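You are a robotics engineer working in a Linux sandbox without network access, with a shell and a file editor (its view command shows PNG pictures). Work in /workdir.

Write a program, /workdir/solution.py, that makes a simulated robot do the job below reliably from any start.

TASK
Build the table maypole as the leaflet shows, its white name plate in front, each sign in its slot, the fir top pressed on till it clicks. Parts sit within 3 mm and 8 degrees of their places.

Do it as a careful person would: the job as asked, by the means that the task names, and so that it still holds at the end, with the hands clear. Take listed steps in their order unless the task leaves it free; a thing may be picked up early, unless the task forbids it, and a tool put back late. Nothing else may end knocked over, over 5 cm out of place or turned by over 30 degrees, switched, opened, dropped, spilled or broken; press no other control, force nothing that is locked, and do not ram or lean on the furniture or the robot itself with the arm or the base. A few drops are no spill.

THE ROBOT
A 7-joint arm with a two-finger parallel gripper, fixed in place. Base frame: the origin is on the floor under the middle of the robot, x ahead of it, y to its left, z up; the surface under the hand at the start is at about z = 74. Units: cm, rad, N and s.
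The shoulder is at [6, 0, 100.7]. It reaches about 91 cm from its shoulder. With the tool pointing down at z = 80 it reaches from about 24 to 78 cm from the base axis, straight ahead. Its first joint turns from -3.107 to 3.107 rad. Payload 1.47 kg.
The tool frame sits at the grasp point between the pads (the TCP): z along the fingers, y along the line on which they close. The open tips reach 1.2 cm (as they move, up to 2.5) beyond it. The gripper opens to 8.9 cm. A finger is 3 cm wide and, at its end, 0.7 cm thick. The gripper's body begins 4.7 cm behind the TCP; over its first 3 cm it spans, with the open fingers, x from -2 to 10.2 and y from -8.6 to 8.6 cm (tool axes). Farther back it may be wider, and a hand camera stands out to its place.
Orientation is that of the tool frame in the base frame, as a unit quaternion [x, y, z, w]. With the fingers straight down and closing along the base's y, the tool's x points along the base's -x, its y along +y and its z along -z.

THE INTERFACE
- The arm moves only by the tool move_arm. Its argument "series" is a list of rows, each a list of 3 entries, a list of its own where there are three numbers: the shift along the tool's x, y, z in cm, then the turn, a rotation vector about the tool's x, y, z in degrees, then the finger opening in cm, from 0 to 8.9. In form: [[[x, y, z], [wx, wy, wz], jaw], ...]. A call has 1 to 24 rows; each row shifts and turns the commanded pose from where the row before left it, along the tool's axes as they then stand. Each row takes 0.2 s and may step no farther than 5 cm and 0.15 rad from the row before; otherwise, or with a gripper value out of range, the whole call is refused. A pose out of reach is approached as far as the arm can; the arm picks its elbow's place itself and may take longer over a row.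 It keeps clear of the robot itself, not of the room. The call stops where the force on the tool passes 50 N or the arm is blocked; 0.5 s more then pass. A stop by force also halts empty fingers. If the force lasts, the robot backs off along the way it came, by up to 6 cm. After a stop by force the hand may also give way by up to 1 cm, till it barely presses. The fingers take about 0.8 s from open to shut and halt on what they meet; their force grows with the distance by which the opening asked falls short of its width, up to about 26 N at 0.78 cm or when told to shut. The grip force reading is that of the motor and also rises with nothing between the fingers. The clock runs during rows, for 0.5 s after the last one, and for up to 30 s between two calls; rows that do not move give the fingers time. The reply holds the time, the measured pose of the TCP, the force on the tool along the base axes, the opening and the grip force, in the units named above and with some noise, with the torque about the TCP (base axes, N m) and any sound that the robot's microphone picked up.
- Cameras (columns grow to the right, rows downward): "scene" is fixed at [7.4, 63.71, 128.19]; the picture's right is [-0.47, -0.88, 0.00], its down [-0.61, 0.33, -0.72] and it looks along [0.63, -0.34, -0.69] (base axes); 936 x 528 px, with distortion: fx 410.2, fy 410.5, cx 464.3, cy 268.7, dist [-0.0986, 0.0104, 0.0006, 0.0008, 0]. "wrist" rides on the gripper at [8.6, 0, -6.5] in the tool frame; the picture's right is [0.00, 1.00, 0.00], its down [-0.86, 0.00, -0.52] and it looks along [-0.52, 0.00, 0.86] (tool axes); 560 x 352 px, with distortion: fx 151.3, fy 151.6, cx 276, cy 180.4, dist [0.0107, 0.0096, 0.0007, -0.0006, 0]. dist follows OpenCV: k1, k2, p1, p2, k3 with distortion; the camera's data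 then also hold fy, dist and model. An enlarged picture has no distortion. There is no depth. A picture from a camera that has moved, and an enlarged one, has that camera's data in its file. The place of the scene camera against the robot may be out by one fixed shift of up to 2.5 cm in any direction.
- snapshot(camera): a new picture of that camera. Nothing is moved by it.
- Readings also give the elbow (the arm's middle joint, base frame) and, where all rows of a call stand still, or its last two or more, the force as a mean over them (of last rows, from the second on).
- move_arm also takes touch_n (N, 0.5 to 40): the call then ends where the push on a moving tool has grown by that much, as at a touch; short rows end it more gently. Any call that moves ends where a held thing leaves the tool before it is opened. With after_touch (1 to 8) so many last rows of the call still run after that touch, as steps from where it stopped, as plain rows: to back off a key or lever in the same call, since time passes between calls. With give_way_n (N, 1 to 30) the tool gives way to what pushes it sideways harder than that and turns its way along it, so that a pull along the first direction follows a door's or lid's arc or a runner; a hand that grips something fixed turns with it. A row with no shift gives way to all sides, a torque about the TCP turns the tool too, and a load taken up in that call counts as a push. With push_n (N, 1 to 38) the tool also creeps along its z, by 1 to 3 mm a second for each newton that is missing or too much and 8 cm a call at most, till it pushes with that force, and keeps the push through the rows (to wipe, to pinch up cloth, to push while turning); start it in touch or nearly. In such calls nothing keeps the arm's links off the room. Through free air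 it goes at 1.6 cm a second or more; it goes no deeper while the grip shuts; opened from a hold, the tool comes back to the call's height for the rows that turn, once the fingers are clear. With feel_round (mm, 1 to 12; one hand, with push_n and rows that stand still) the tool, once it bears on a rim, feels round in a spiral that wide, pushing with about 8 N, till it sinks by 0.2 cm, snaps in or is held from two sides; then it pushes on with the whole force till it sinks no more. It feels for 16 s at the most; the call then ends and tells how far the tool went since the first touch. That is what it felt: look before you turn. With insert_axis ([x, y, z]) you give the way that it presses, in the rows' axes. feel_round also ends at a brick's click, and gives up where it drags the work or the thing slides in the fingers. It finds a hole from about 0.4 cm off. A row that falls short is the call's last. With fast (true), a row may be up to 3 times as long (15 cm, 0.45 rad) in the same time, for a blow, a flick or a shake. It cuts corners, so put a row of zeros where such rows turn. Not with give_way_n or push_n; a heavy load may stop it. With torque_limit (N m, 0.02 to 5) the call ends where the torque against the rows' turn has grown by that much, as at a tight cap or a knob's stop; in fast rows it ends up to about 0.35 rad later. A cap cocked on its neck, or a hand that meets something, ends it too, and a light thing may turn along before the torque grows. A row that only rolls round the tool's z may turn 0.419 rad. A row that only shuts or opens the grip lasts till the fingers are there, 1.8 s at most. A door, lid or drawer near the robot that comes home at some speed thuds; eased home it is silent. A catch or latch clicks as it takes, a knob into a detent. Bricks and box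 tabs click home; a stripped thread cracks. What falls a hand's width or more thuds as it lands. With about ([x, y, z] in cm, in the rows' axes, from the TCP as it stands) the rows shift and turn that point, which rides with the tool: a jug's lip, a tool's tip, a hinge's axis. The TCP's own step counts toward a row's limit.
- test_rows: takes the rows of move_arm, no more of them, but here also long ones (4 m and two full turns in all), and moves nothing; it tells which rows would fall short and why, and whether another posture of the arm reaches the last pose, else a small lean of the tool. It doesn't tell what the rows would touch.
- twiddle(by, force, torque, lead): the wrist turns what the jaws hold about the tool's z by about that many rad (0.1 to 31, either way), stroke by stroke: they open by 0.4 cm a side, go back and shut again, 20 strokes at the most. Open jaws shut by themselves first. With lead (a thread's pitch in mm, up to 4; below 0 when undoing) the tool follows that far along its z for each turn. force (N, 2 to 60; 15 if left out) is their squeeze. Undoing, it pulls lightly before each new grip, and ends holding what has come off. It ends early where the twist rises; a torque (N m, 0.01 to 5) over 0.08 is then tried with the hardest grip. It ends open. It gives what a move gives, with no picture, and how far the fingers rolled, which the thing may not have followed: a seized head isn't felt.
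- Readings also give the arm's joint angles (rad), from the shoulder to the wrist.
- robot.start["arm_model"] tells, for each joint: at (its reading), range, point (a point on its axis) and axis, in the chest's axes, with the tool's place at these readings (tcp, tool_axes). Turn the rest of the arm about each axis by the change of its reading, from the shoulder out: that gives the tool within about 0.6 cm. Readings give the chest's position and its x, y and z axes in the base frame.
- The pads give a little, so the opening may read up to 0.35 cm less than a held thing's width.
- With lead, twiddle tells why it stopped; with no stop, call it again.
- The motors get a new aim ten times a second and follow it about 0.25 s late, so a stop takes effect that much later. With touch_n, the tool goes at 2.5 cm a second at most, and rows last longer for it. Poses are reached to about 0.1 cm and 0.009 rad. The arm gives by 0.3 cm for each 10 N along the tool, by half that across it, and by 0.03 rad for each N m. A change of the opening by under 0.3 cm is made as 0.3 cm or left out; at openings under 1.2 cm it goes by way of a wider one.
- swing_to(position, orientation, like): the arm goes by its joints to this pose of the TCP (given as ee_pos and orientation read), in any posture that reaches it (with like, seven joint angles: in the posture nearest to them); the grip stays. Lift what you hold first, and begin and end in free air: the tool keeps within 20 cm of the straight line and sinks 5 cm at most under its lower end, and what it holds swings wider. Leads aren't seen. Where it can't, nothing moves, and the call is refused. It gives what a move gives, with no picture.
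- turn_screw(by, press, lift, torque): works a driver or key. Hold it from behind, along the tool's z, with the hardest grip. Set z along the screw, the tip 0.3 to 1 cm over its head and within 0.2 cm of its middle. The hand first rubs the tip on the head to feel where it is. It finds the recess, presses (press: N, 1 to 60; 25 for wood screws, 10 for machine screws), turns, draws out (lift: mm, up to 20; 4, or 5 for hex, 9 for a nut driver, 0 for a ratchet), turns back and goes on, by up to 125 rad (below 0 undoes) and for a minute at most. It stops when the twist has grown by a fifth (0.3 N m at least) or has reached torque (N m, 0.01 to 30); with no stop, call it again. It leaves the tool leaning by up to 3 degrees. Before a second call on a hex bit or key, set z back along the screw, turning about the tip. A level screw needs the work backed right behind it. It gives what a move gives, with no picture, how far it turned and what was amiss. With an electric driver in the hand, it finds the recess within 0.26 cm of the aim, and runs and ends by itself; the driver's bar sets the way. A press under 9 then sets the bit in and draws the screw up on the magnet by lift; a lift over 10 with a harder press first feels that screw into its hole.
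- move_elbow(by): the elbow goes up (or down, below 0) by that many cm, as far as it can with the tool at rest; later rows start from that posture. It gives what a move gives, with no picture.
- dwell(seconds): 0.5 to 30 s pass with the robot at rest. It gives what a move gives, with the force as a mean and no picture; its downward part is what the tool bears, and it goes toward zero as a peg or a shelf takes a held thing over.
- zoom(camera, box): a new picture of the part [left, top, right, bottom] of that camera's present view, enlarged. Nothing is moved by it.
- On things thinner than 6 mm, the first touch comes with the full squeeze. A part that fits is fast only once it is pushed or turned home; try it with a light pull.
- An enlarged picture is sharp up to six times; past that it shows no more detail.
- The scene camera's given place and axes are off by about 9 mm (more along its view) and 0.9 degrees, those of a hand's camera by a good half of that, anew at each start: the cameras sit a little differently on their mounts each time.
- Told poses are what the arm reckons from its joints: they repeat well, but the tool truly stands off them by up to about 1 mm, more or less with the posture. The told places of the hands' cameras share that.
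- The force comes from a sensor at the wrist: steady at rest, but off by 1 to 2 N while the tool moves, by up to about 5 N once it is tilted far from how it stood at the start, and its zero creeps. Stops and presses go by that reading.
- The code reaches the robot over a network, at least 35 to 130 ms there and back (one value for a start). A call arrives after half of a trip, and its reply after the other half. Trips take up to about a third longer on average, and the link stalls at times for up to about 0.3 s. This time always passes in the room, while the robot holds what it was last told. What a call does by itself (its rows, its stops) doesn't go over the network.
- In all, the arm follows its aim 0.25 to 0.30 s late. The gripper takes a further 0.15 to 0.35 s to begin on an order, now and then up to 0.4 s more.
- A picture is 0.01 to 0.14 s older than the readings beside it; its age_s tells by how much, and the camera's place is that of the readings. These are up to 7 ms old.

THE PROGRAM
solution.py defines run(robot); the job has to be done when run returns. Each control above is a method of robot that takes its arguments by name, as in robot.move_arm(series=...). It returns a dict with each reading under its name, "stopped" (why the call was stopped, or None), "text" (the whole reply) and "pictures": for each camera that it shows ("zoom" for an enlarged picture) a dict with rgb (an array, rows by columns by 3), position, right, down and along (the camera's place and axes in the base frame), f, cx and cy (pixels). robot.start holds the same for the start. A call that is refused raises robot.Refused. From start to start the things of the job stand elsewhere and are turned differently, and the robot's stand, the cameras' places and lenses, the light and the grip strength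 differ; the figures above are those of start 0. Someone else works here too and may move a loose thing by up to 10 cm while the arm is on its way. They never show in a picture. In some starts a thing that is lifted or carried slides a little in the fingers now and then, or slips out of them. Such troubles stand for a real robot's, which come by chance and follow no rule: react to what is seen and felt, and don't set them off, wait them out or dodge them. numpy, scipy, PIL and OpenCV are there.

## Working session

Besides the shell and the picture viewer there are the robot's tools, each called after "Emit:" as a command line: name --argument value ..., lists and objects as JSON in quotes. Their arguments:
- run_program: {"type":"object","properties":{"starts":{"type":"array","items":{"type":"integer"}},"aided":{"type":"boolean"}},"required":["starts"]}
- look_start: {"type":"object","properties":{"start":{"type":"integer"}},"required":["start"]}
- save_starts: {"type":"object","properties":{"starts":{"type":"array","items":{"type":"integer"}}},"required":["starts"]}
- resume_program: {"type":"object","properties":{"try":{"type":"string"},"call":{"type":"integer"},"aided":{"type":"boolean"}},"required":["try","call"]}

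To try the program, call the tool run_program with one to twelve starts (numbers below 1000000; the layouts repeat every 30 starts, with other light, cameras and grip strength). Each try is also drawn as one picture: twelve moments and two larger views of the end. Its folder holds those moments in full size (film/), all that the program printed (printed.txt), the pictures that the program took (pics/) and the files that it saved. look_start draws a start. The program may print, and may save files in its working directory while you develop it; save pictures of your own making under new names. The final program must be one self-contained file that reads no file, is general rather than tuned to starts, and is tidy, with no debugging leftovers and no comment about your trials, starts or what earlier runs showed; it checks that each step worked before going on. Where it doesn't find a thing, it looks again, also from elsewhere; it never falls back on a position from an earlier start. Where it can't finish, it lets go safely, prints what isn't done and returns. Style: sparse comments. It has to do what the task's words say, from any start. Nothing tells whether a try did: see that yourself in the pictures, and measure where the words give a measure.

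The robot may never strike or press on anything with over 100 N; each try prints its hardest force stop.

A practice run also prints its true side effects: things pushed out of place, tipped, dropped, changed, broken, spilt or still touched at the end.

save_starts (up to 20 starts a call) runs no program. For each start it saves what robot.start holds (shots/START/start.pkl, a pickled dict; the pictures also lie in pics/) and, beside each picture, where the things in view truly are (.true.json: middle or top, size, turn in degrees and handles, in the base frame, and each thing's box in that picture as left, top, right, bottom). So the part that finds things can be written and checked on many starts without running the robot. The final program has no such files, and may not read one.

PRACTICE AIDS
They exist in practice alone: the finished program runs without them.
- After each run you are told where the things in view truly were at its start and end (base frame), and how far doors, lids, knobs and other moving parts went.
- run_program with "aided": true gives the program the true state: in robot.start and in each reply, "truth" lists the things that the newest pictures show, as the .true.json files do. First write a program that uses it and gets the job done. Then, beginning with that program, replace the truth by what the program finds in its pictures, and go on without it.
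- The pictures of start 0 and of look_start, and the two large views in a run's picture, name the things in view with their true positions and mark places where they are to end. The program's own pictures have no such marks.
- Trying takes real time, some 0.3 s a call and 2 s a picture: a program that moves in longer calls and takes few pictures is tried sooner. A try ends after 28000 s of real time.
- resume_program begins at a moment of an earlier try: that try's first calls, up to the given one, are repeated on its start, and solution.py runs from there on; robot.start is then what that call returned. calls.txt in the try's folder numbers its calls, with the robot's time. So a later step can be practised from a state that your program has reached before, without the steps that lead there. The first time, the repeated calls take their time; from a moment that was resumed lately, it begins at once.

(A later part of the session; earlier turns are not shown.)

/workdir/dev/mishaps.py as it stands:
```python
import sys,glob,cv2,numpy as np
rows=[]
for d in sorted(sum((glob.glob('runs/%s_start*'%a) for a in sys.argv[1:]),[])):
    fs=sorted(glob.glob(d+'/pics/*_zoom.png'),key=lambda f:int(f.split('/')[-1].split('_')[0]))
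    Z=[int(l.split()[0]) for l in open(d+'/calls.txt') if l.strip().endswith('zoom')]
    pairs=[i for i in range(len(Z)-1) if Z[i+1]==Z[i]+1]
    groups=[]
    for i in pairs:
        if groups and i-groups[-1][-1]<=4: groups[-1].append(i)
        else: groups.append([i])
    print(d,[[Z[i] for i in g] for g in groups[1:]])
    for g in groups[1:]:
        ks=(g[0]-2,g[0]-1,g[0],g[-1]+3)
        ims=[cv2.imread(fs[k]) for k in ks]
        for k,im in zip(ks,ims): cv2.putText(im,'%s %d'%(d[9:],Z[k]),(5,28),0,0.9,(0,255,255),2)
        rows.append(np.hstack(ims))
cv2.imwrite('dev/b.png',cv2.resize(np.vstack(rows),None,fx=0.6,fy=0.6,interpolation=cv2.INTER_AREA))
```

Emit:
run_program --starts '[134,140,117,118,119,120]'

```text
start 134: the program ran to its end; ended at 1663 s after 1180 calls; force stops 0; side effects: none; picture: runs/040_start134/film.png
truly, at the start (base frame, cm): striped pole section middle [9.5, 76.4, 78.2], turned -144.0 degrees; long cross arm middle [13.2, 38.2, 74.6], turned 151.0 degrees; striped pole section middle [31.2, 63.5, 78.2], turned -168.0 degrees; short cross arm middle [19.0, 49.5, 74.6], turned -82.0 degrees; striped pole tip middle [18.8, 66.2, 81.4], turned -46.0 degrees; blue stein sign middle [43.0, 25.4, 77.0], turned -19.0 degrees; yellow skep sign middle [34.5, 21.5, 77.0], turned -19.0 degrees; white heart sign middle [49.4, 23.2, 77.0], turned -19.0 degrees; green fir sign middle [47.4, 17.2, 77.0], turned -19.0 degrees; red bell sign middle [40.9, 19.3, 77.0], turned -19.0 degrees; black flower sign middle [36.5, 27.6, 77.0], turned -19.0 degrees; large wreath middle [42.2, 48.0, 75.4], turned -158.0 degrees; small wreath middle [60.9, 9.9, 75.4], turned -130.0 degrees; little fir top middle [59.7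, 25.4, 76.8], turned -49.0 degrees; sign holder middle [42.0, 22.4, 74.8], turned -19.0 degrees
truly, at the end (base frame, cm): striped pole section middle [30.4, 38.9, 80.6], turned 135.0 degrees; long cross arm middle [30.4, 38.9, 82.5], turned 135.0 degrees; striped pole section middle [30.4, 38.9, 87.3], turned 134.0 degrees; short cross arm middle [30.4, 38.9, 89.2], turned -45.0 degrees; striped pole tip middle [30.4, 39.0, 96.0], turned -46.0 degrees; blue stein sign middle [24.1, 45.2, 84.5], turned -44.0 degrees; yellow skep sign middle [27.2, 42.2, 84.5], turned -44.0 degrees; white heart sign middle [33.7, 35.7, 84.5], turned -45.0 degrees; green fir sign middle [36.8, 32.6, 84.5], turned -45.0 degrees; red bell sign middle [27.2, 42.2, 91.2], turned -44.0 degrees; black flower sign middle [33.7, 35.6, 91.2], turned -45.0 degrees; large wreath middle [30.4, 39.0, 96.7], turned -135.0 degrees; small wreath middle [30.5, 39.0, 99.5], turned -45.0 degrees; little fir top middle [30.4, 39.0, 103.8], turned -22.0 degrees
Trying again: stopped in row 14: the held thing left the tool; the commanded pose is now the measured one
Trying again: stopped in row 3: the held thing left the tool; the commanded pose is now the measured one
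The maypole is built.

start 140: the program ran to its end; ended at 1464 s after 1066 calls; force stops 0; side effects: none; picture: runs/040_start140/film.png
truly, at the start (base frame, cm): striped pole section middle [38.3, 48.5, 78.2], turned 71.0 degrees; long cross arm middle [22.9, 38.8, 74.6], turned 151.0 degrees; striped pole section middle [26.2, 60.7, 78.2], turned -170.0 degrees; short cross arm middle [32.2, 74.6, 74.6], turned -52.0 degrees; striped pole tip middle [32.0, 65.3, 81.4], turned -44.0 degrees; blue stein sign middle [57.3, 22.5, 77.0], turned -25.0 degrees; yellow skep sign middle [48.4, 19.6, 77.0], turned -25.0 degrees; white heart sign middle [63.4, 19.7, 77.0], turned -25.0 degrees; green fir sign middle [60.7, 13.9, 77.0], turned -25.0 degrees; red bell sign middle [54.6, 16.7, 77.0], turned -25.0 degrees; black flower sign middle [51.1, 25.4, 77.0], turned -25.0 degrees; large wreath middle [67.4, 37.7, 75.4], turned -107.0 degrees; small wreath middle [73.6, 9.6, 75.4], turned 19.0 degrees; little fir top middle [82.3, 12.7, 76.8], turned -19.0 degrees; maypole foot middle [44.5, 38.9, 76.1], turned -45.0 degrees; peg board middle [32.0, 65.3, 75.2], turned -44.0 degrees
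truly, at the end (base frame, cm): striped pole section middle [44.6, 38.9, 80.6], turned 45.0 degrees; long cross arm middle [44.6, 38.9, 82.5], turned -45.0 degrees; striped pole section middle [44.6, 38.9, 87.3], turned 46.0 degrees; short cross arm middle [44.6, 38.9, 89.2], turned 137.0 degrees; striped pole tip middle [44.6, 39.0, 96.0], turned -44.0 degrees; blue stein sign middle [38.3, 45.3, 84.5], turned -45.0 degrees; yellow skep sign middle [41.4, 42.1, 84.5], turned -43.0 degrees; white heart sign middle [47.8, 35.7, 84.5], turned -46.0 degrees; green fir sign middle [50.8, 32.5, 84.5], turned -46.0 degrees; red bell sign middle [41.3, 42.0, 91.2], turned -43.0 degrees; black flower sign middle [48.0, 35.7, 91.2], turned -45.0 degrees; large wreath middle [44.6, 39.0, 96.7], turned -135.0 degrees; small wreath middle [44.7, 39.0, 99.5], turned 45.0 degrees; little fir top middle [44.6, 39.0, 103.8], turned 17.0 degrees
The maypole is built.

start 117: the program ran to its end; ended at 1463 s after 1041 calls; force stops 0; side effects: none; picture: runs/040_start117/film.png
truly, at the start (base frame, cm): striped pole section middle [49.7, 50.4, 78.2], turned 92.0 degrees; long cross arm middle [15.5, 62.5, 74.6], turned 139.0 degrees; striped pole section middle [34.4, 73.7, 78.2], turned -128.0 degrees; short cross arm middle [28.8, 35.1, 74.6], turned 174.0 degrees; striped pole tip middle [27.9, 64.7, 81.4], turned -30.0 degrees; blue stein sign middle [58.9, 24.0, 77.0], turned -55.0 degrees; yellow skep sign middle [49.7, 25.8, 77.0], turned -55.0 degrees; white heart sign middle [62.8, 18.4, 77.0], turned -55.0 degrees; green fir sign middle [57.6, 14.7, 77.0], turned -55.0 degrees; red bell sign middle [53.6, 20.3, 77.0], turned -55.0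 degrees; black flower sign middle [54.9, 29.5, 77.0], turned -55.0 degrees; large wreath middle [66.0, 35.6, 75.4], turned 53.0 degrees; small wreath middle [45.9, 13.5, 75.4], turned -46.0 degrees; little fir top middle [76.7, 32.4, 75.3], turned 23.0 degrees; maypole foot middle [37.5, 46.0, 76.1], turned -45.0 degrees
truly, at the end (base frame, cm): striped pole section middle [37.5, 46.0, 87.3], turned 46.0 degrees; long cross arm middle [37.5, 46.0, 82.5], turned 135.0 degrees; striped pole section middle [37.5, 46.0, 80.6], turned -44.0 degrees; short cross arm middle [37.5, 46.0, 89.2], turned -44.0 degrees; striped pole tip middle [37.6, 46.0, 96.0], turned -45.0 degrees; blue stein sign middle [31.1, 52.4, 84.5], turned -45.0 degrees; white heart sign middle [40.7, 42.7, 84.5], turned -46.0 degrees; green fir sign middle [43.8, 39.6, 84.5], turned -45.0 degrees; red bell sign middle [34.2, 49.1, 91.2], turned -43.0 degrees; black flower sign middle [40.9, 42.8, 91.2], turned -46.0 degrees; large wreath middle [37.6, 46.0, 96.7], turned 46.0 degrees; small wreath middle [37.6, 46.0, 99.5], turned -45.0 degrees; little fir top middle [37.6, 46.0, 103.8], turned 0.0 degrees
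The maypole is built.

start 118: the program ran to its end; ended at 1516 s after 1098 calls; force stops 0; side effects: none; picture: runs/040_start118/film.png
truly, at the start (base frame, cm): striped pole section middle [30.5, 67.5, 78.2], turned -153.0 degrees; long cross arm middle [15.3, 40.6, 74.6], turned -28.0 degrees; striped pole section middle [14.6, 61.0, 78.2], turned -5.0 degrees; short cross arm middle [18.4, 49.4, 74.6], turned -33.0 degrees; striped pole tip middle [29.9, 53.7, 81.4], turned -25.0 degrees; blue stein sign middle [54.7, 7.5, 77.0], turned -19.0 degrees; yellow skep sign middle [46.1, 3.7, 77.0], turned -19.0 degrees; white heart sign middle [61.1, 5.3, 77.0], turned -19.0 degrees; green fir sign middle [59.0, -0.8, 77.0], turned -19.0 degrees; red bell sign middle [52.5, 1.5, 77.0], turned -19.0 degrees; black flower sign middle [48.2, 9.8, 77.0], turned -19.0 degrees; large wreath middle [46.0, 44.8, 75.4], turned -159.0 degrees; small wreath middle [51.6, 27.2, 75.4], turned -166.0 degrees; little fir top middle [79.4, 11.6, 76.8], turned -62.0 degrees; sign holder middle [53.6, 4.5, 74.8], turned -19.0 degrees; maypole foot middle [37.5, 31.8, 76.1], turned -45.0 degrees
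truly, at the end (base frame, cm): long cross arm middle [37.5, 31.9, 82.5], turned -45.0 degrees; striped pole section middle [37.5, 31.8, 87.3], turned -45.0 degrees; short cross arm middle [37.5, 31.8, 89.2], turned 135.0 degrees; striped pole tip middle [37.5, 31.8, 96.0], turned -45.0 degrees; blue stein sign middle [31.2, 38.3, 84.5], turned -45.0 degrees; yellow skep sign middle [34.3, 35.1, 84.5], turned -45.0 degrees; white heart sign middle [40.8, 28.7, 84.5], turned -45.0 degrees; green fir sign middle [43.9, 25.6, 84.5], turned -45.0 degrees; red bell sign middle [34.3, 35.0, 91.2], turned -45.0 degrees; black flower sign middle [40.7, 28.5, 91.2], turned -45.0 degrees; large wreath middle [37.5, 31.8, 96.7], turned -135.0 degrees; small wreath middle [37.5, 31.8, 99.5], turned -135.0 degrees; little fir top middle [37.5, 31.8, 103.8], turned -33.0 degrees
Trying again: the yellow skep sign slid in the fingers
Trying again: the green fir sign slid in the fingers
Trying again: the short cross arm is not in the fingers as it should be
Trying again: the large wreath is no longer where it was
The maypole is built.

start 119: the program ran to its end; ended at 1438 s after 1012 calls; force stops 0; side effects: none; picture: runs/040_start119/film.png
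truly, at the start (base frame, cm): striped pole section middle [17.9, 66.6, 78.2], turned 139.0 degrees; long cross arm middle [15.3, 43.1, 74.6], turned 91.0 degrees; striped pole section middle [38.9, 44.1, 78.2], turned 144.0 degrees; short cross arm middle [0.9, 63.6, 74.6], turned -67.0 degrees; striped pole tip middle [22.6, 55.5, 81.4], turned -49.0 degrees; blue stein sign middle [51.8, 15.0, 77.0], turned -45.0 degrees; yellow skep sign middle [42.4, 15.3, 77.0], turned -45.0 degrees; white heart sign middle [56.6, 10.2, 77.0], turned -45.0 degrees; green fir sign middle [52.0, 5.7, 77.0], turned -45.0 degrees; red bell sign middle [47.2, 10.5, 77.0], turned -45.0 degrees; black flower sign middle [46.9, 19.8, 77.0], turned -45.0 degrees; large wreath middle [46.3, -1.2, 75.4], turned -151.0 degrees; small wreath middle [50.6, 28.6, 75.4], turned -30.0 degrees; little fir top middle [66.6, 12.5, 76.8], turned -68.0 degrees; peg board middle [22.6, 55.5, 75.2], turned -49.0 degrees
truly, at the end (base frame, cm): striped pole section middle [33.9, 35.4, 87.3], turned 135.0 degrees; long cross arm middle [33.9, 35.4, 82.5], turned 135.0 degrees; striped pole section middle [33.9, 35.4, 80.6], turned 135.0 degrees; short cross arm middle [33.9, 35.4, 89.2], turned -45.0 degrees; striped pole tip middle [33.9, 35.5, 96.0], turned -45.0 degrees; blue stein sign middle [27.6, 41.8, 84.5], turned -46.0 degrees; yellow skep sign middle [30.7, 38.6, 84.5], turned -45.0 degrees; white heart sign middle [37.1, 32.1, 84.5], turned -46.0 degrees; green fir sign middle [40.2, 29.0, 84.5], turned -46.0 degrees; red bell sign middle [30.6, 38.7, 91.2], turned -44.0 degrees; black flower sign middle [37.2, 32.3, 91.2], turned -45.0 degrees; large wreath middle [33.9, 35.5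, 96.7], turned -135.0 degrees; small wreath middle [33.9, 35.5, 99.5], turned -45.0 degrees; little fir top middle [33.9, 35.5, 103.8], turned -28.0 degrees
The maypole is built.

start 120: the program ran to its end; ended at 1434 s after 1003 calls; force stops 0; side effects: none; picture: runs/040_start120/film.png
truly, at the start (base frame, cm): striped pole section middle [21.5, 80.0, 78.2], turned 86.0 degrees; long cross arm middle [26.3, 59.0, 74.6], turned 107.0 degrees; striped pole section middle [16.0, 52.2, 78.2], turned 22.0 degrees; short cross arm middle [16.4, 43.6, 74.6], turned -76.0 degrees; striped pole tip middle [37.4, 63.7, 81.4], turned -43.0 degrees; blue stein sign middle [53.8, 17.1, 77.0], turned -34.0 degrees; yellow skep sign middle [44.6, 15.6, 77.0], turned -34.0 degrees; white heart sign middle [59.4, 13.3, 77.0], turned -34.0 degrees; green fir sign middle [55.8, 8.0, 77.0], turned -34.0 degrees; red bell sign middle [50.2, 11.8, 77.0], turned -34.0 degrees; black flower sign middle [48.2, 20.9, 77.0], turned -34.0 degrees; large wreath middle [56.8, 33.8, 75.4], turned -154.0 degrees; small wreath middle [68.0, 15.1, 75.4], turned -121.0 degrees; little fir top middle [76.7, 24.9, 75.3], turned 128.0 degrees; maypole foot middle [41.0, 42.4, 76.1], turned -45.0 degrees; peg board middle [37.4, 63.7, 75.2], turned -43.0 degrees
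truly, at the end (base frame, cm): striped pole section middle [41.0, 42.4, 80.6], turned 135.0 degrees; long cross arm middle [41.0, 42.4, 82.5], turned 134.0 degrees; striped pole section middle [41.1, 42.4, 87.3], turned -45.0 degrees; short cross arm middle [41.1, 42.4, 89.2], turned -45.0 degrees; striped pole tip middle [41.1, 42.4, 96.0], turned -45.0 degrees; blue stein sign middle [34.8, 48.8, 84.5], turned -45.0 degrees; yellow skep sign middle [37.8, 45.7, 84.5], turned -46.0 degrees; white heart sign middle [44.2, 39.1, 84.5], turned -46.0 degrees; green fir sign middle [47.2, 36.0, 84.5], turned -45.0 degrees; red bell sign middle [37.8, 45.6, 91.2], turned -44.0 degrees; black flower sign middle [44.4, 39.2, 91.2], turned -45.0 degrees; large wreath middle [41.1, 42.4, 96.7], turned -135.0 degrees; small wreath middle [41.1, 42.4, 99.5], turned -45.0 degrees; little fir top middle [41.1, 42.4, 103.8], turned -19.0 degrees
The maypole is built.
```

```bash
cd /workdir && cmp solution.py dev/final_040.py && echo same && python3 dev/ends.py 040; cat dev/ends.py
```

```text
same
import sys,glob,cv2,numpy as np
rows=[]
for d in sorted(glob.glob('runs/%s_start*'%sys.argv[1])):
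    fs=sorted(glob.glob(d+'/pics/*_zoom.png'),key=lambda f:int(f.split('/')[-1].split('_')[0]))
    ims=[cv2.imread(fs[k]) for k in (-16,-14,-6)]
    cv2.putText(ims[0],d[5:],(5,25),0,0.8,(0,255,255),2); rows.append(np.hstack(ims))
cv2.imwrite('dev/a.png',cv2.resize(np.vstack(rows),None,fx=0.7,fy=0.7,interpolation=cv2.INTER_AREA))
```

View /workdir/dev/a.png

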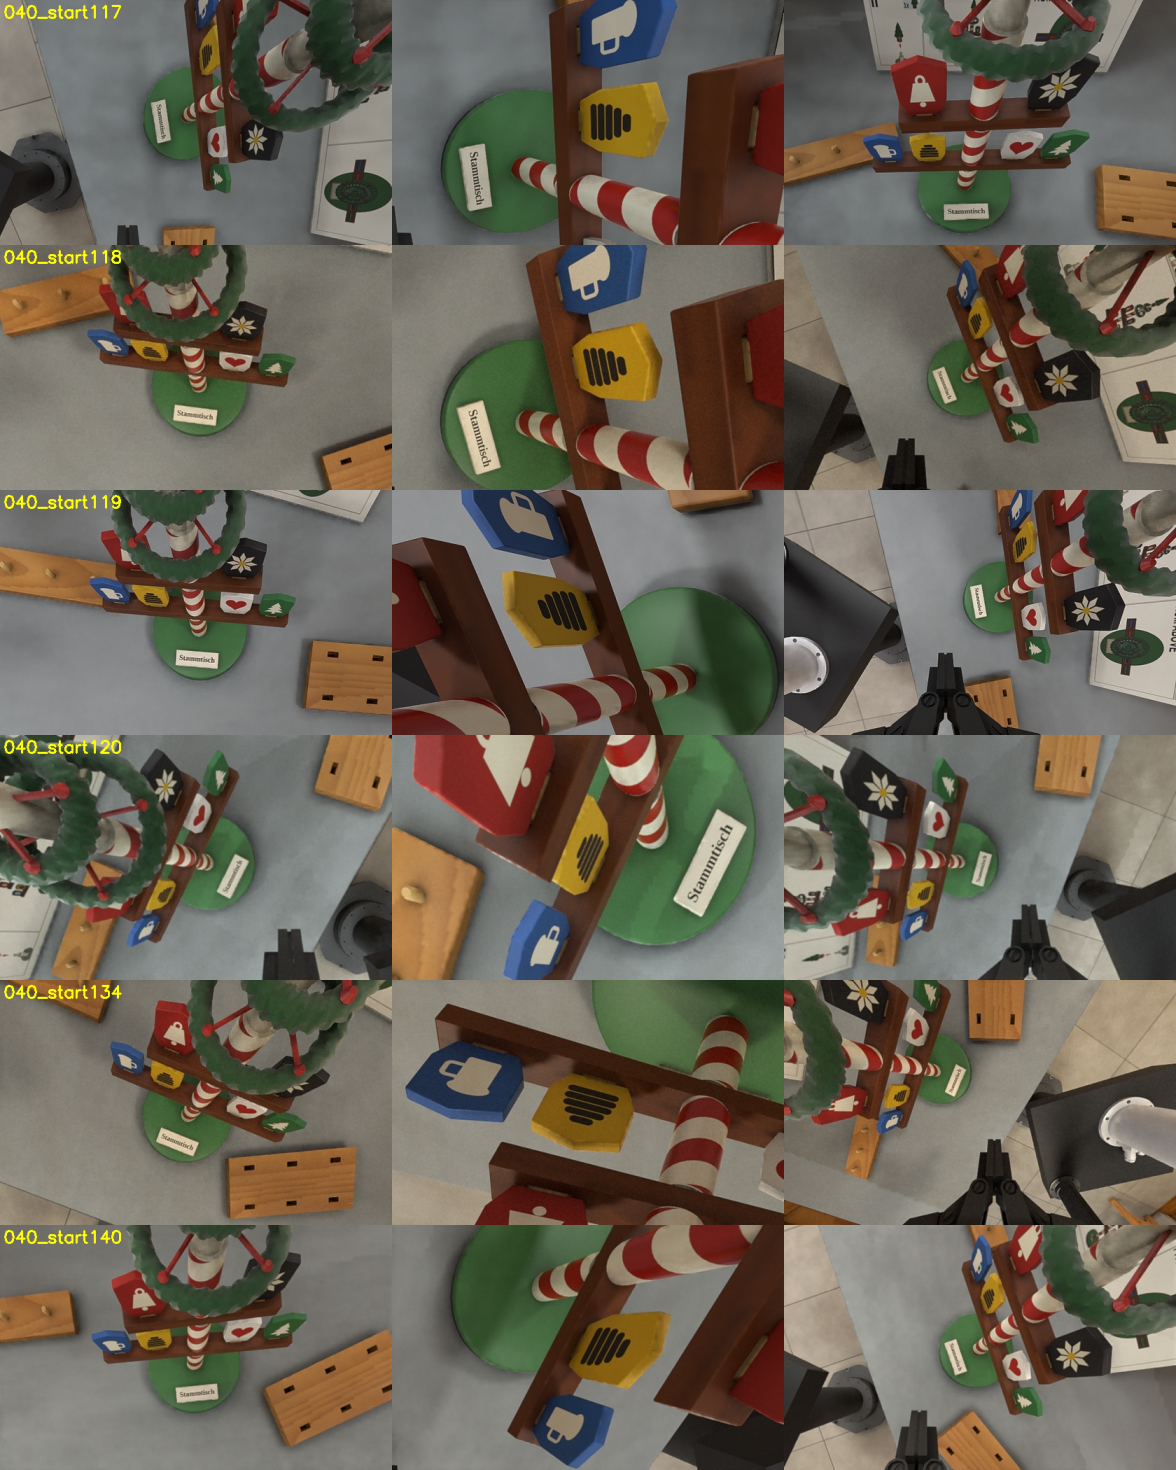

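```bash
cd /workdir && ls runs | tail -14; ls runs/040_start117 runs/040_start117/film | head -40
```

```text
038_start109
038_start110
039_start111
039_start112
039_start113
039_start114
039_start115
039_start116
040_start117
040_start118
040_start119
040_start120
040_start134
040_start140
runs/040_start117:
calls.txt
film
film.png
pics
printed.txt
solution.py

runs/040_start117/film:
00_0s.png
01_44s.png
02_123s.png
03_175s.png
04_248s.png
05_343s.png
06_529s.png
07_727s.png
08_898s.png
09_1051s.png
10_1292s.png
11_1463s.png
```

Emit:
run_program --starts '[121,122,123,124,125,126]'

```text
start 121: the program ran to its end; ended at 1423 s after 1003 calls; force stops 0; side effects: none; picture: runs/041_start121/film.png
truly, at the start (base frame, cm): striped pole section middle [9.8, 70.4, 78.2], turned -20.0 degrees; long cross arm middle [1.8, 50.5, 74.6], turned 153.0 degrees; striped pole section middle [11.5, 40.2, 78.2], turned -98.0 degrees; short cross arm middle [13.8, 53.9, 74.6], turned -8.0 degrees; striped pole tip middle [27.8, 58.2, 81.4], turned -51.0 degrees; blue stein sign middle [49.4, 8.8, 77.0], turned -51.0 degrees; yellow skep sign middle [40.1, 10.1, 77.0], turned -51.0 degrees; white heart sign middle [53.6, 3.5, 77.0], turned -51.0 degrees; green fir sign middle [48.7, -0.5, 77.0], turned -51.0 degrees; red bell sign middle [44.4, 4.8, 77.0], turned -51.0 degrees; black flower sign middle [45.1, 14.1, 77.0], turned -51.0 degrees; large wreath middle [47.0, 27.8, 75.4], turned -87.0 degrees; small wreath middle [62.3, 26.2, 75.4], turned -89.0 degrees; little fir top middle [65.5, 16.4, 76.8], turned -15.0 degrees; maypole foot middle [33.9, 35.4, 76.1], turned -45.0 degrees; peg board middle [27.8, 58.2, 75.2], turned -51.0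 degrees
truly, at the end (base frame, cm): striped pole section middle [33.9, 35.3, 80.6], turned -45.0 degrees; long cross arm middle [34.0, 35.3, 82.5], turned 135.0 degrees; striped pole section middle [34.0, 35.3, 87.3], turned -135.0 degrees; short cross arm middle [34.0, 35.4, 89.2], turned 135.0 degrees; striped pole tip middle [34.0, 35.3, 96.0], turned -46.0 degrees; blue stein sign middle [27.7, 41.7, 84.5], turned -45.0 degrees; yellow skep sign middle [30.8, 38.6, 84.5], turned -45.0 degrees; white heart sign middle [37.2, 32.1, 84.5], turned -46.0 degrees; green fir sign middle [40.3, 28.9, 84.5], turned -45.0 degrees; red bell sign middle [30.7, 38.6, 91.2], turned -44.0 degrees; black flower sign middle [37.3, 32.1, 91.2], turned -45.0 degrees; large wreath middle [34.1, 35.4, 96.7], turned -44.0 degrees; small wreath middle [34.0, 35.4, 99.5], turned -45.0 degrees; little fir top middle [34.0, 35.3, 103.8], turned 18.0 degrees
The maypole is built.

start 122: the program ran to its end; ended at 1378 s after 1016 calls; force stops 0; side effects: none; picture: runs/041_start122/film.png
truly, at the start (base frame, cm): striped pole section middle [23.1, 43.7, 79.4], turned 123.0 degrees; long cross arm middle [19.3, 44.9, 74.6], turned -24.0 degrees; striped pole section middle [12.8, 68.9, 78.2], turned 130.0 degrees; short cross arm middle [26.8, 61.1, 74.6], turned 157.0 degrees; striped pole tip middle [35.6, 65.6, 81.4], turned -44.0 degrees; blue stein sign middle [57.2, 16.5, 77.0], turned -51.0 degrees; yellow skep sign middle [48.0, 17.7, 77.0], turned -51.0 degrees; white heart sign middle [61.6, 11.2, 77.0], turned -51.0 degrees; green fir sign middle [56.6, 7.2, 77.0], turned -51.0 degrees; red bell sign middle [52.3, 12.4, 77.0], turned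 -51.0 degrees; black flower sign middle [52.9, 21.7, 77.0], turned -51.0 degrees; large wreath middle [36.4, 27.2, 75.4], turned -149.0 degrees; small wreath middle [64.3, 29.2, 75.4], turned -70.0 degrees; little fir top middle [68.4, 8.0, 75.3], turned 140.0 degrees; maypole foot middle [41.0, 42.4, 76.1], turned -45.0 degrees; sign holder middle [54.8, 14.5, 74.8], turned -51.0 degrees
truly, at the end (base frame, cm): striped pole section middle [41.0, 42.4, 80.6], turned 135.0 degrees; long cross arm middle [41.0, 42.4, 82.5], turned -45.0 degrees; striped pole section middle [41.0, 42.5, 87.3], turned 135.0 degrees; short cross arm middle [41.0, 42.5, 89.2], turned 135.0 degrees; striped pole tip middle [41.0, 42.5, 96.0], turned -45.0 degrees; blue stein sign middle [34.6, 48.7, 84.5], turned -44.0 degrees; yellow skep sign middle [37.7, 45.7, 84.5], turned -45.0 degrees; white heart sign middle [44.2, 39.2, 84.5], turned -45.0 degrees; green fir sign middle [47.4, 36.1, 84.5], turned -44.0 degrees; red bell sign middle [37.8, 45.8, 91.2], turned -45.0 degrees; black flower sign middle [44.2, 39.2, 91.2], turned -46.0 degrees; large wreath middle [41.0, 42.5, 96.7], turned -135.0 degrees; small wreath middle [41.0, 42.5, 99.5], turned -44.0 degrees; little fir top middle [41.0, 42.5, 103.8], turned -38.0 degrees
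The maypole is built.

start 123: the program ran to its end; ended at 1384 s after 1030 calls; force stops 0; side effects: none; picture: runs/041_start123/film.png
truly, at the start (base frame, cm): striped pole section middle [11.6, 53.2, 78.2], turned -109.0 degrees; long cross arm middle [23.6, 33.8, 74.6], turned -43.0 degrees; striped pole section middle [8.3, 61.7, 78.2], turned 158.0 degrees; short cross arm middle [5.5, 53.4, 74.6], turned -39.0 degrees; striped pole tip middle [24.7, 55.4, 81.4], turned -65.0 degrees; blue stein sign middle [45.2, 19.6, 77.0], turned -44.0 degrees; yellow skep sign middle [35.9, 19.8, 77.0], turned -44.0 degrees; white heart sign middle [50.1, 14.9, 77.0], turned -44.0 degrees; green fir sign middle [45.6, 10.3, 77.0], turned -44.0 degrees; red bell sign middle [40.8, 15.1, 77.0], turned -44.0 degrees; black flower sign middle [40.3, 24.4, 77.0], turned -44.0 degrees; large wreath middle [54.3, 34.1, 75.4], turned -143.0 degrees; small wreath middle [69.4, 7.7, 75.4], turned 110.0 degrees; little fir top middle [71.3, 24.3, 75.3], turned 8.0 degrees; maypole foot middle [37.5, 38.9, 76.1], turned -45.0 degrees; sign holder middle [43.0, 17.3, 74.8], turned -44.0 degrees
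truly, at the end (base frame, cm): striped pole section middle [37.5, 38.9, 80.6], turned -135.0 degrees; long cross arm middle [37.5, 38.9, 82.5], turned -46.0 degrees; striped pole section middle [37.5, 39.0, 87.3], turned 135.0 degrees; short cross arm middle [37.5, 38.9, 89.2], turned -45.0 degrees; striped pole tip middle [37.5, 39.0, 96.0], turned -44.0 degrees; blue stein sign middle [31.2, 45.3, 84.5], turned -45.0 degrees; yellow skep sign middle [34.2, 42.2, 84.5], turned -45.0 degrees; white heart sign middle [40.7, 35.6, 84.5], turned -45.0 degrees; green fir sign middle [43.7, 32.5, 84.5], turned -45.0 degrees; red bell sign middle [34.3, 42.1, 91.2], turned -45.0 degrees; black flower sign middle [40.8, 35.6, 91.2], turned -45.0 degrees; large wreath middle [37.4, 39.0, 96.7], turned -135.0 degrees; small wreath middle [37.5, 39.0, 99.5], turned 134.0 degrees; little fir top middle [37.5, 39.0, 103.8], turned 133.0 degrees
The maypole is built.

start 124: the program ran to its end; ended at 1454 s after 1052 calls; force stops 0; side effects: none; picture: runs/041_start124/film.png
truly, at the start (base frame, cm): striped pole section middle [11.3, 43.0, 79.4], turned 61.0 degrees; long cross arm middle [9.8, 43.8, 74.6], turned -46.0 degrees; striped pole section middle [26.7, 58.3, 78.2], turned 163.0 degrees; short cross arm middle [23.3, 47.6, 74.6], turned -130.0 degrees; striped pole tip middle [23.7, 69.7, 81.4], turned -59.0 degrees; blue stein sign middle [51.3, 25.4, 77.0], turned -71.0 degrees; yellow skep sign middle [43.0, 29.7, 77.0], turned -71.0 degrees; white heart sign middle [53.5, 19.0, 77.0], turned -71.0 degrees; green fir sign middle [47.5, 16.9, 77.0], turned -71.0 degrees; red bell sign middle [45.2, 23.3, 77.0], turned -71.0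 degrees; black flower sign middle [49.1, 31.8, 77.0], turned -71.0 degrees; large wreath middle [76.5, 27.3, 75.4], turned 49.0 degrees; small wreath middle [39.0, 13.8, 75.4], turned -114.0 degrees; little fir top middle [62.6, 17.4, 75.3], turned 29.0 degrees; maypole foot middle [33.9, 42.4, 76.1], turned -45.0 degrees; peg board middle [23.7, 69.7, 75.2], turned -59.0 degrees
truly, at the end (base frame, cm): striped pole section middle [33.9, 42.4, 80.6], turned 46.0 degrees; long cross arm middle [33.9, 42.4, 82.5], turned -45.0 degrees; striped pole section middle [34.0, 42.4, 87.3], turned 136.0 degrees; short cross arm middle [34.0, 42.5, 89.2], turned -44.0 degrees; striped pole tip middle [34.0, 42.4, 96.0], turned -43.0 degrees; blue stein sign middle [27.7, 48.8, 84.5], turned -45.0 degrees; yellow skep sign middle [30.7, 45.7, 84.5], turned -45.0 degrees; white heart sign middle [37.2, 39.1, 84.5], turned -46.0 degrees; green fir sign middle [40.2, 36.1, 84.5], turned -44.0 degrees; red bell sign middle [30.7, 45.6, 91.2], turned -44.0 degrees; black flower sign middle [37.3, 39.3, 91.2], turned -44.0 degrees; large wreath middle [34.0, 42.4, 96.7], turned 46.0 degrees; small wreath middle [33.9, 42.4, 99.5], turned -45.0 degrees; little fir top middle [34.0, 42.4, 103.8], turned 137.0 degrees
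The maypole is built.

start 125: the program ran to its end; ended at 1750 s after 1320 calls; force stops 0; side effects: none; picture: runs/041_start125/film.png
truly, at the start (base frame, cm): striped pole section middle [18.4, 43.1, 78.2], turned 87.0 degrees; long cross arm middle [26.7, 76.0, 74.6], turned -43.0 degrees; striped pole section middle [13.4, 53.7, 78.2], turned 4.0 degrees; short cross arm middle [9.1, 47.8, 74.6], turned 106.0 degrees; striped pole tip middle [21.4, 64.0, 81.4], turned -26.0 degrees; blue stein sign middle [49.5, 23.8, 77.0], turned -18.0 degrees; yellow skep sign middle [41.0, 19.9, 77.0], turned -18.0 degrees; white heart sign middle [55.9, 21.7, 77.0], turned -18.0 degrees; green fir sign middle [53.9, 15.6, 77.0], turned -18.0 degrees; red bell sign middle [47.5, 17.8, 77.0], turned -18.0 degrees; black flower sign middle [43.0, 26.0, 77.0], turned -18.0 degrees; large wreath middle [43.1, 54.7, 75.4], turned 136.0 degrees; small wreath middle [26.1, 28.1, 75.4], turned 46.0 degrees; little fir top middle [63.5, 35.5, 76.8], turned -18.0 degrees; sign holder middle [48.5, 20.8, 74.8], turned -18.0 degrees
truly, at the end (base frame, cm): striped pole section middle [30.5, 46.0, 87.3], turned 44.0 degrees; long cross arm middle [30.4, 45.9, 82.5], turned 135.0 degrees; striped pole section middle [30.4, 46.0, 80.6], turned -45.0 degrees; short cross arm middle [30.5, 46.0, 89.2], turned 135.0 degrees; striped pole tip middle [30.5, 46.0, 96.0], turned -47.0 degrees; blue stein sign middle [24.2, 52.3, 84.5], turned 135.0 degrees; yellow skep sign middle [27.2, 49.2, 84.5], turned -44.0 degrees; white heart sign middle [33.7, 42.7, 84.5], turned -46.0 degrees; green fir sign middle [36.7, 39.5, 84.5], turned -45.0 degrees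; red bell sign middle [27.2, 49.2, 91.2], turned -46.0 degrees; black flower sign middle [33.6, 42.6, 91.2], turned -46.0 degrees; large wreath middle [30.5, 46.0, 96.7], turned -135.0 degrees; small wreath middle [30.5, 46.0, 99.5], turned 45.0 degrees; little fir top middle [30.5, 46.0, 103.8], turned 27.0 degrees
Trying again: the white heart sign slid in the fingers
Trying again: stopped in row 14: the held thing left the tool; the commanded pose is now the measured one
Trying again: stopped in row 5: the held thing left the tool; the commanded pose is now the measured one
Trying again: the short cross arm slid in the fingers
Trying again: the pole tip slid in the fingers
Trying again: the fir top is no longer where it was
The maypole is built.

start 126: the program ran to its end; ended at 1517 s after 1053 calls; force stops 0; side effects: none; picture: runs/041_start126/film.png
truly, at the start (base frame, cm): striped pole section middle [60.7, 33.6, 78.2], turned -107.0 degrees; long cross arm middle [38.5, 66.2, 74.6], turned -55.0 degrees; striped pole section middle [65.5, 65.4, 78.2], turned -167.0 degrees; short cross arm middle [38.6, 46.5, 74.6], turned -171.0 degrees; striped pole tip middle [52.8, 68.9, 81.4], turned -90.0 degrees; blue stein sign middle [41.3, 14.1, 77.0], turned -110.0 degrees; yellow skep sign middle [37.6, 22.7, 77.0], turned -110.0 degrees; white heart sign middle [38.9, 7.7, 77.0], turned -110.0 degrees; green fir sign middle [32.9, 9.9, 77.0], turned -110.0 degrees; red bell sign middle [35.3, 16.3, 77.0], turned -110.0 degrees; black flower sign middle [43.6, 20.5, 77.0], turned -110.0 degrees; large wreath middle [57.0, 18.5, 75.4], turned 163.0 degrees; small wreath middle [75.0, -8.9, 75.4], turned 145.0 degrees; little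 fir top middle [58.2, 8.1, 76.8], turned -54.0 degrees
truly, at the end (base frame, cm): striped pole section middle [49.1, 36.0, 87.3], turned -180.0 degrees; long cross arm middle [49.0, 35.9, 82.5], turned -90.0 degrees; striped pole section middle [49.0, 36.0, 80.6], turned 90.0 degrees; short cross arm middle [49.1, 36.0, 89.2], turned 90.0 degrees; striped pole tip middle [49.0, 36.0, 96.0], turned 180.0 degrees; blue stein sign middle [49.0, 44.9, 84.5], turned -90.0 degrees; white heart sign middle [49.1, 31.4, 84.5], turned -91.0 degrees; green fir sign middle [49.1, 27.0, 84.5], turned -90.0 degrees; red bell sign middle [49.1, 40.6, 91.2], turned -90.0 degrees; black flower sign middle [49.1, 31.4, 91.2], turned -90.0 degrees; large wreath middle [49.1, 36.1, 96.7], turned -180.0 degrees; small wreath middle [49.1, 36.1, 99.5], turned -180.0 degrees; little fir top middle [49.0, 36.0, 103.8], turned -22.0 degrees
Trying again: the green fir sign slid in the fingers
Trying again: the green fir sign slid in the fingers
Trying again: the red bell sign slid in the fingers
The maypole is built.
```

```bash
cd /workdir && python3 dev/ends.py 041; python3 dev/mishaps.py 041; cat runs/041_start125/printed.txt; grep -n -i -E "click|thud|left the tool" runs/041_start125/calls.txt | cut -c1-220 | head -20
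```

```text
runs/041_start121 []
runs/041_start122 []
runs/041_start123 []
runs/041_start124 []
runs/041_start125 [[355, 359, 363], [438, 442, 446], [1159, 1163, 1167]]
runs/041_start126 []
Trying again: the white heart sign slid in the fingers
Trying again: stopped in row 14: the held thing left the tool; the commanded pose is now the measured one
Trying again: stopped in row 5: the held thing left the tool; the commanded pose is now the measured one
Trying again: the short cross arm slid in the fingers
Trying again: the pole tip slid in the fingers
Trying again: the fir top is no longer where it was
The maypole is built.
```

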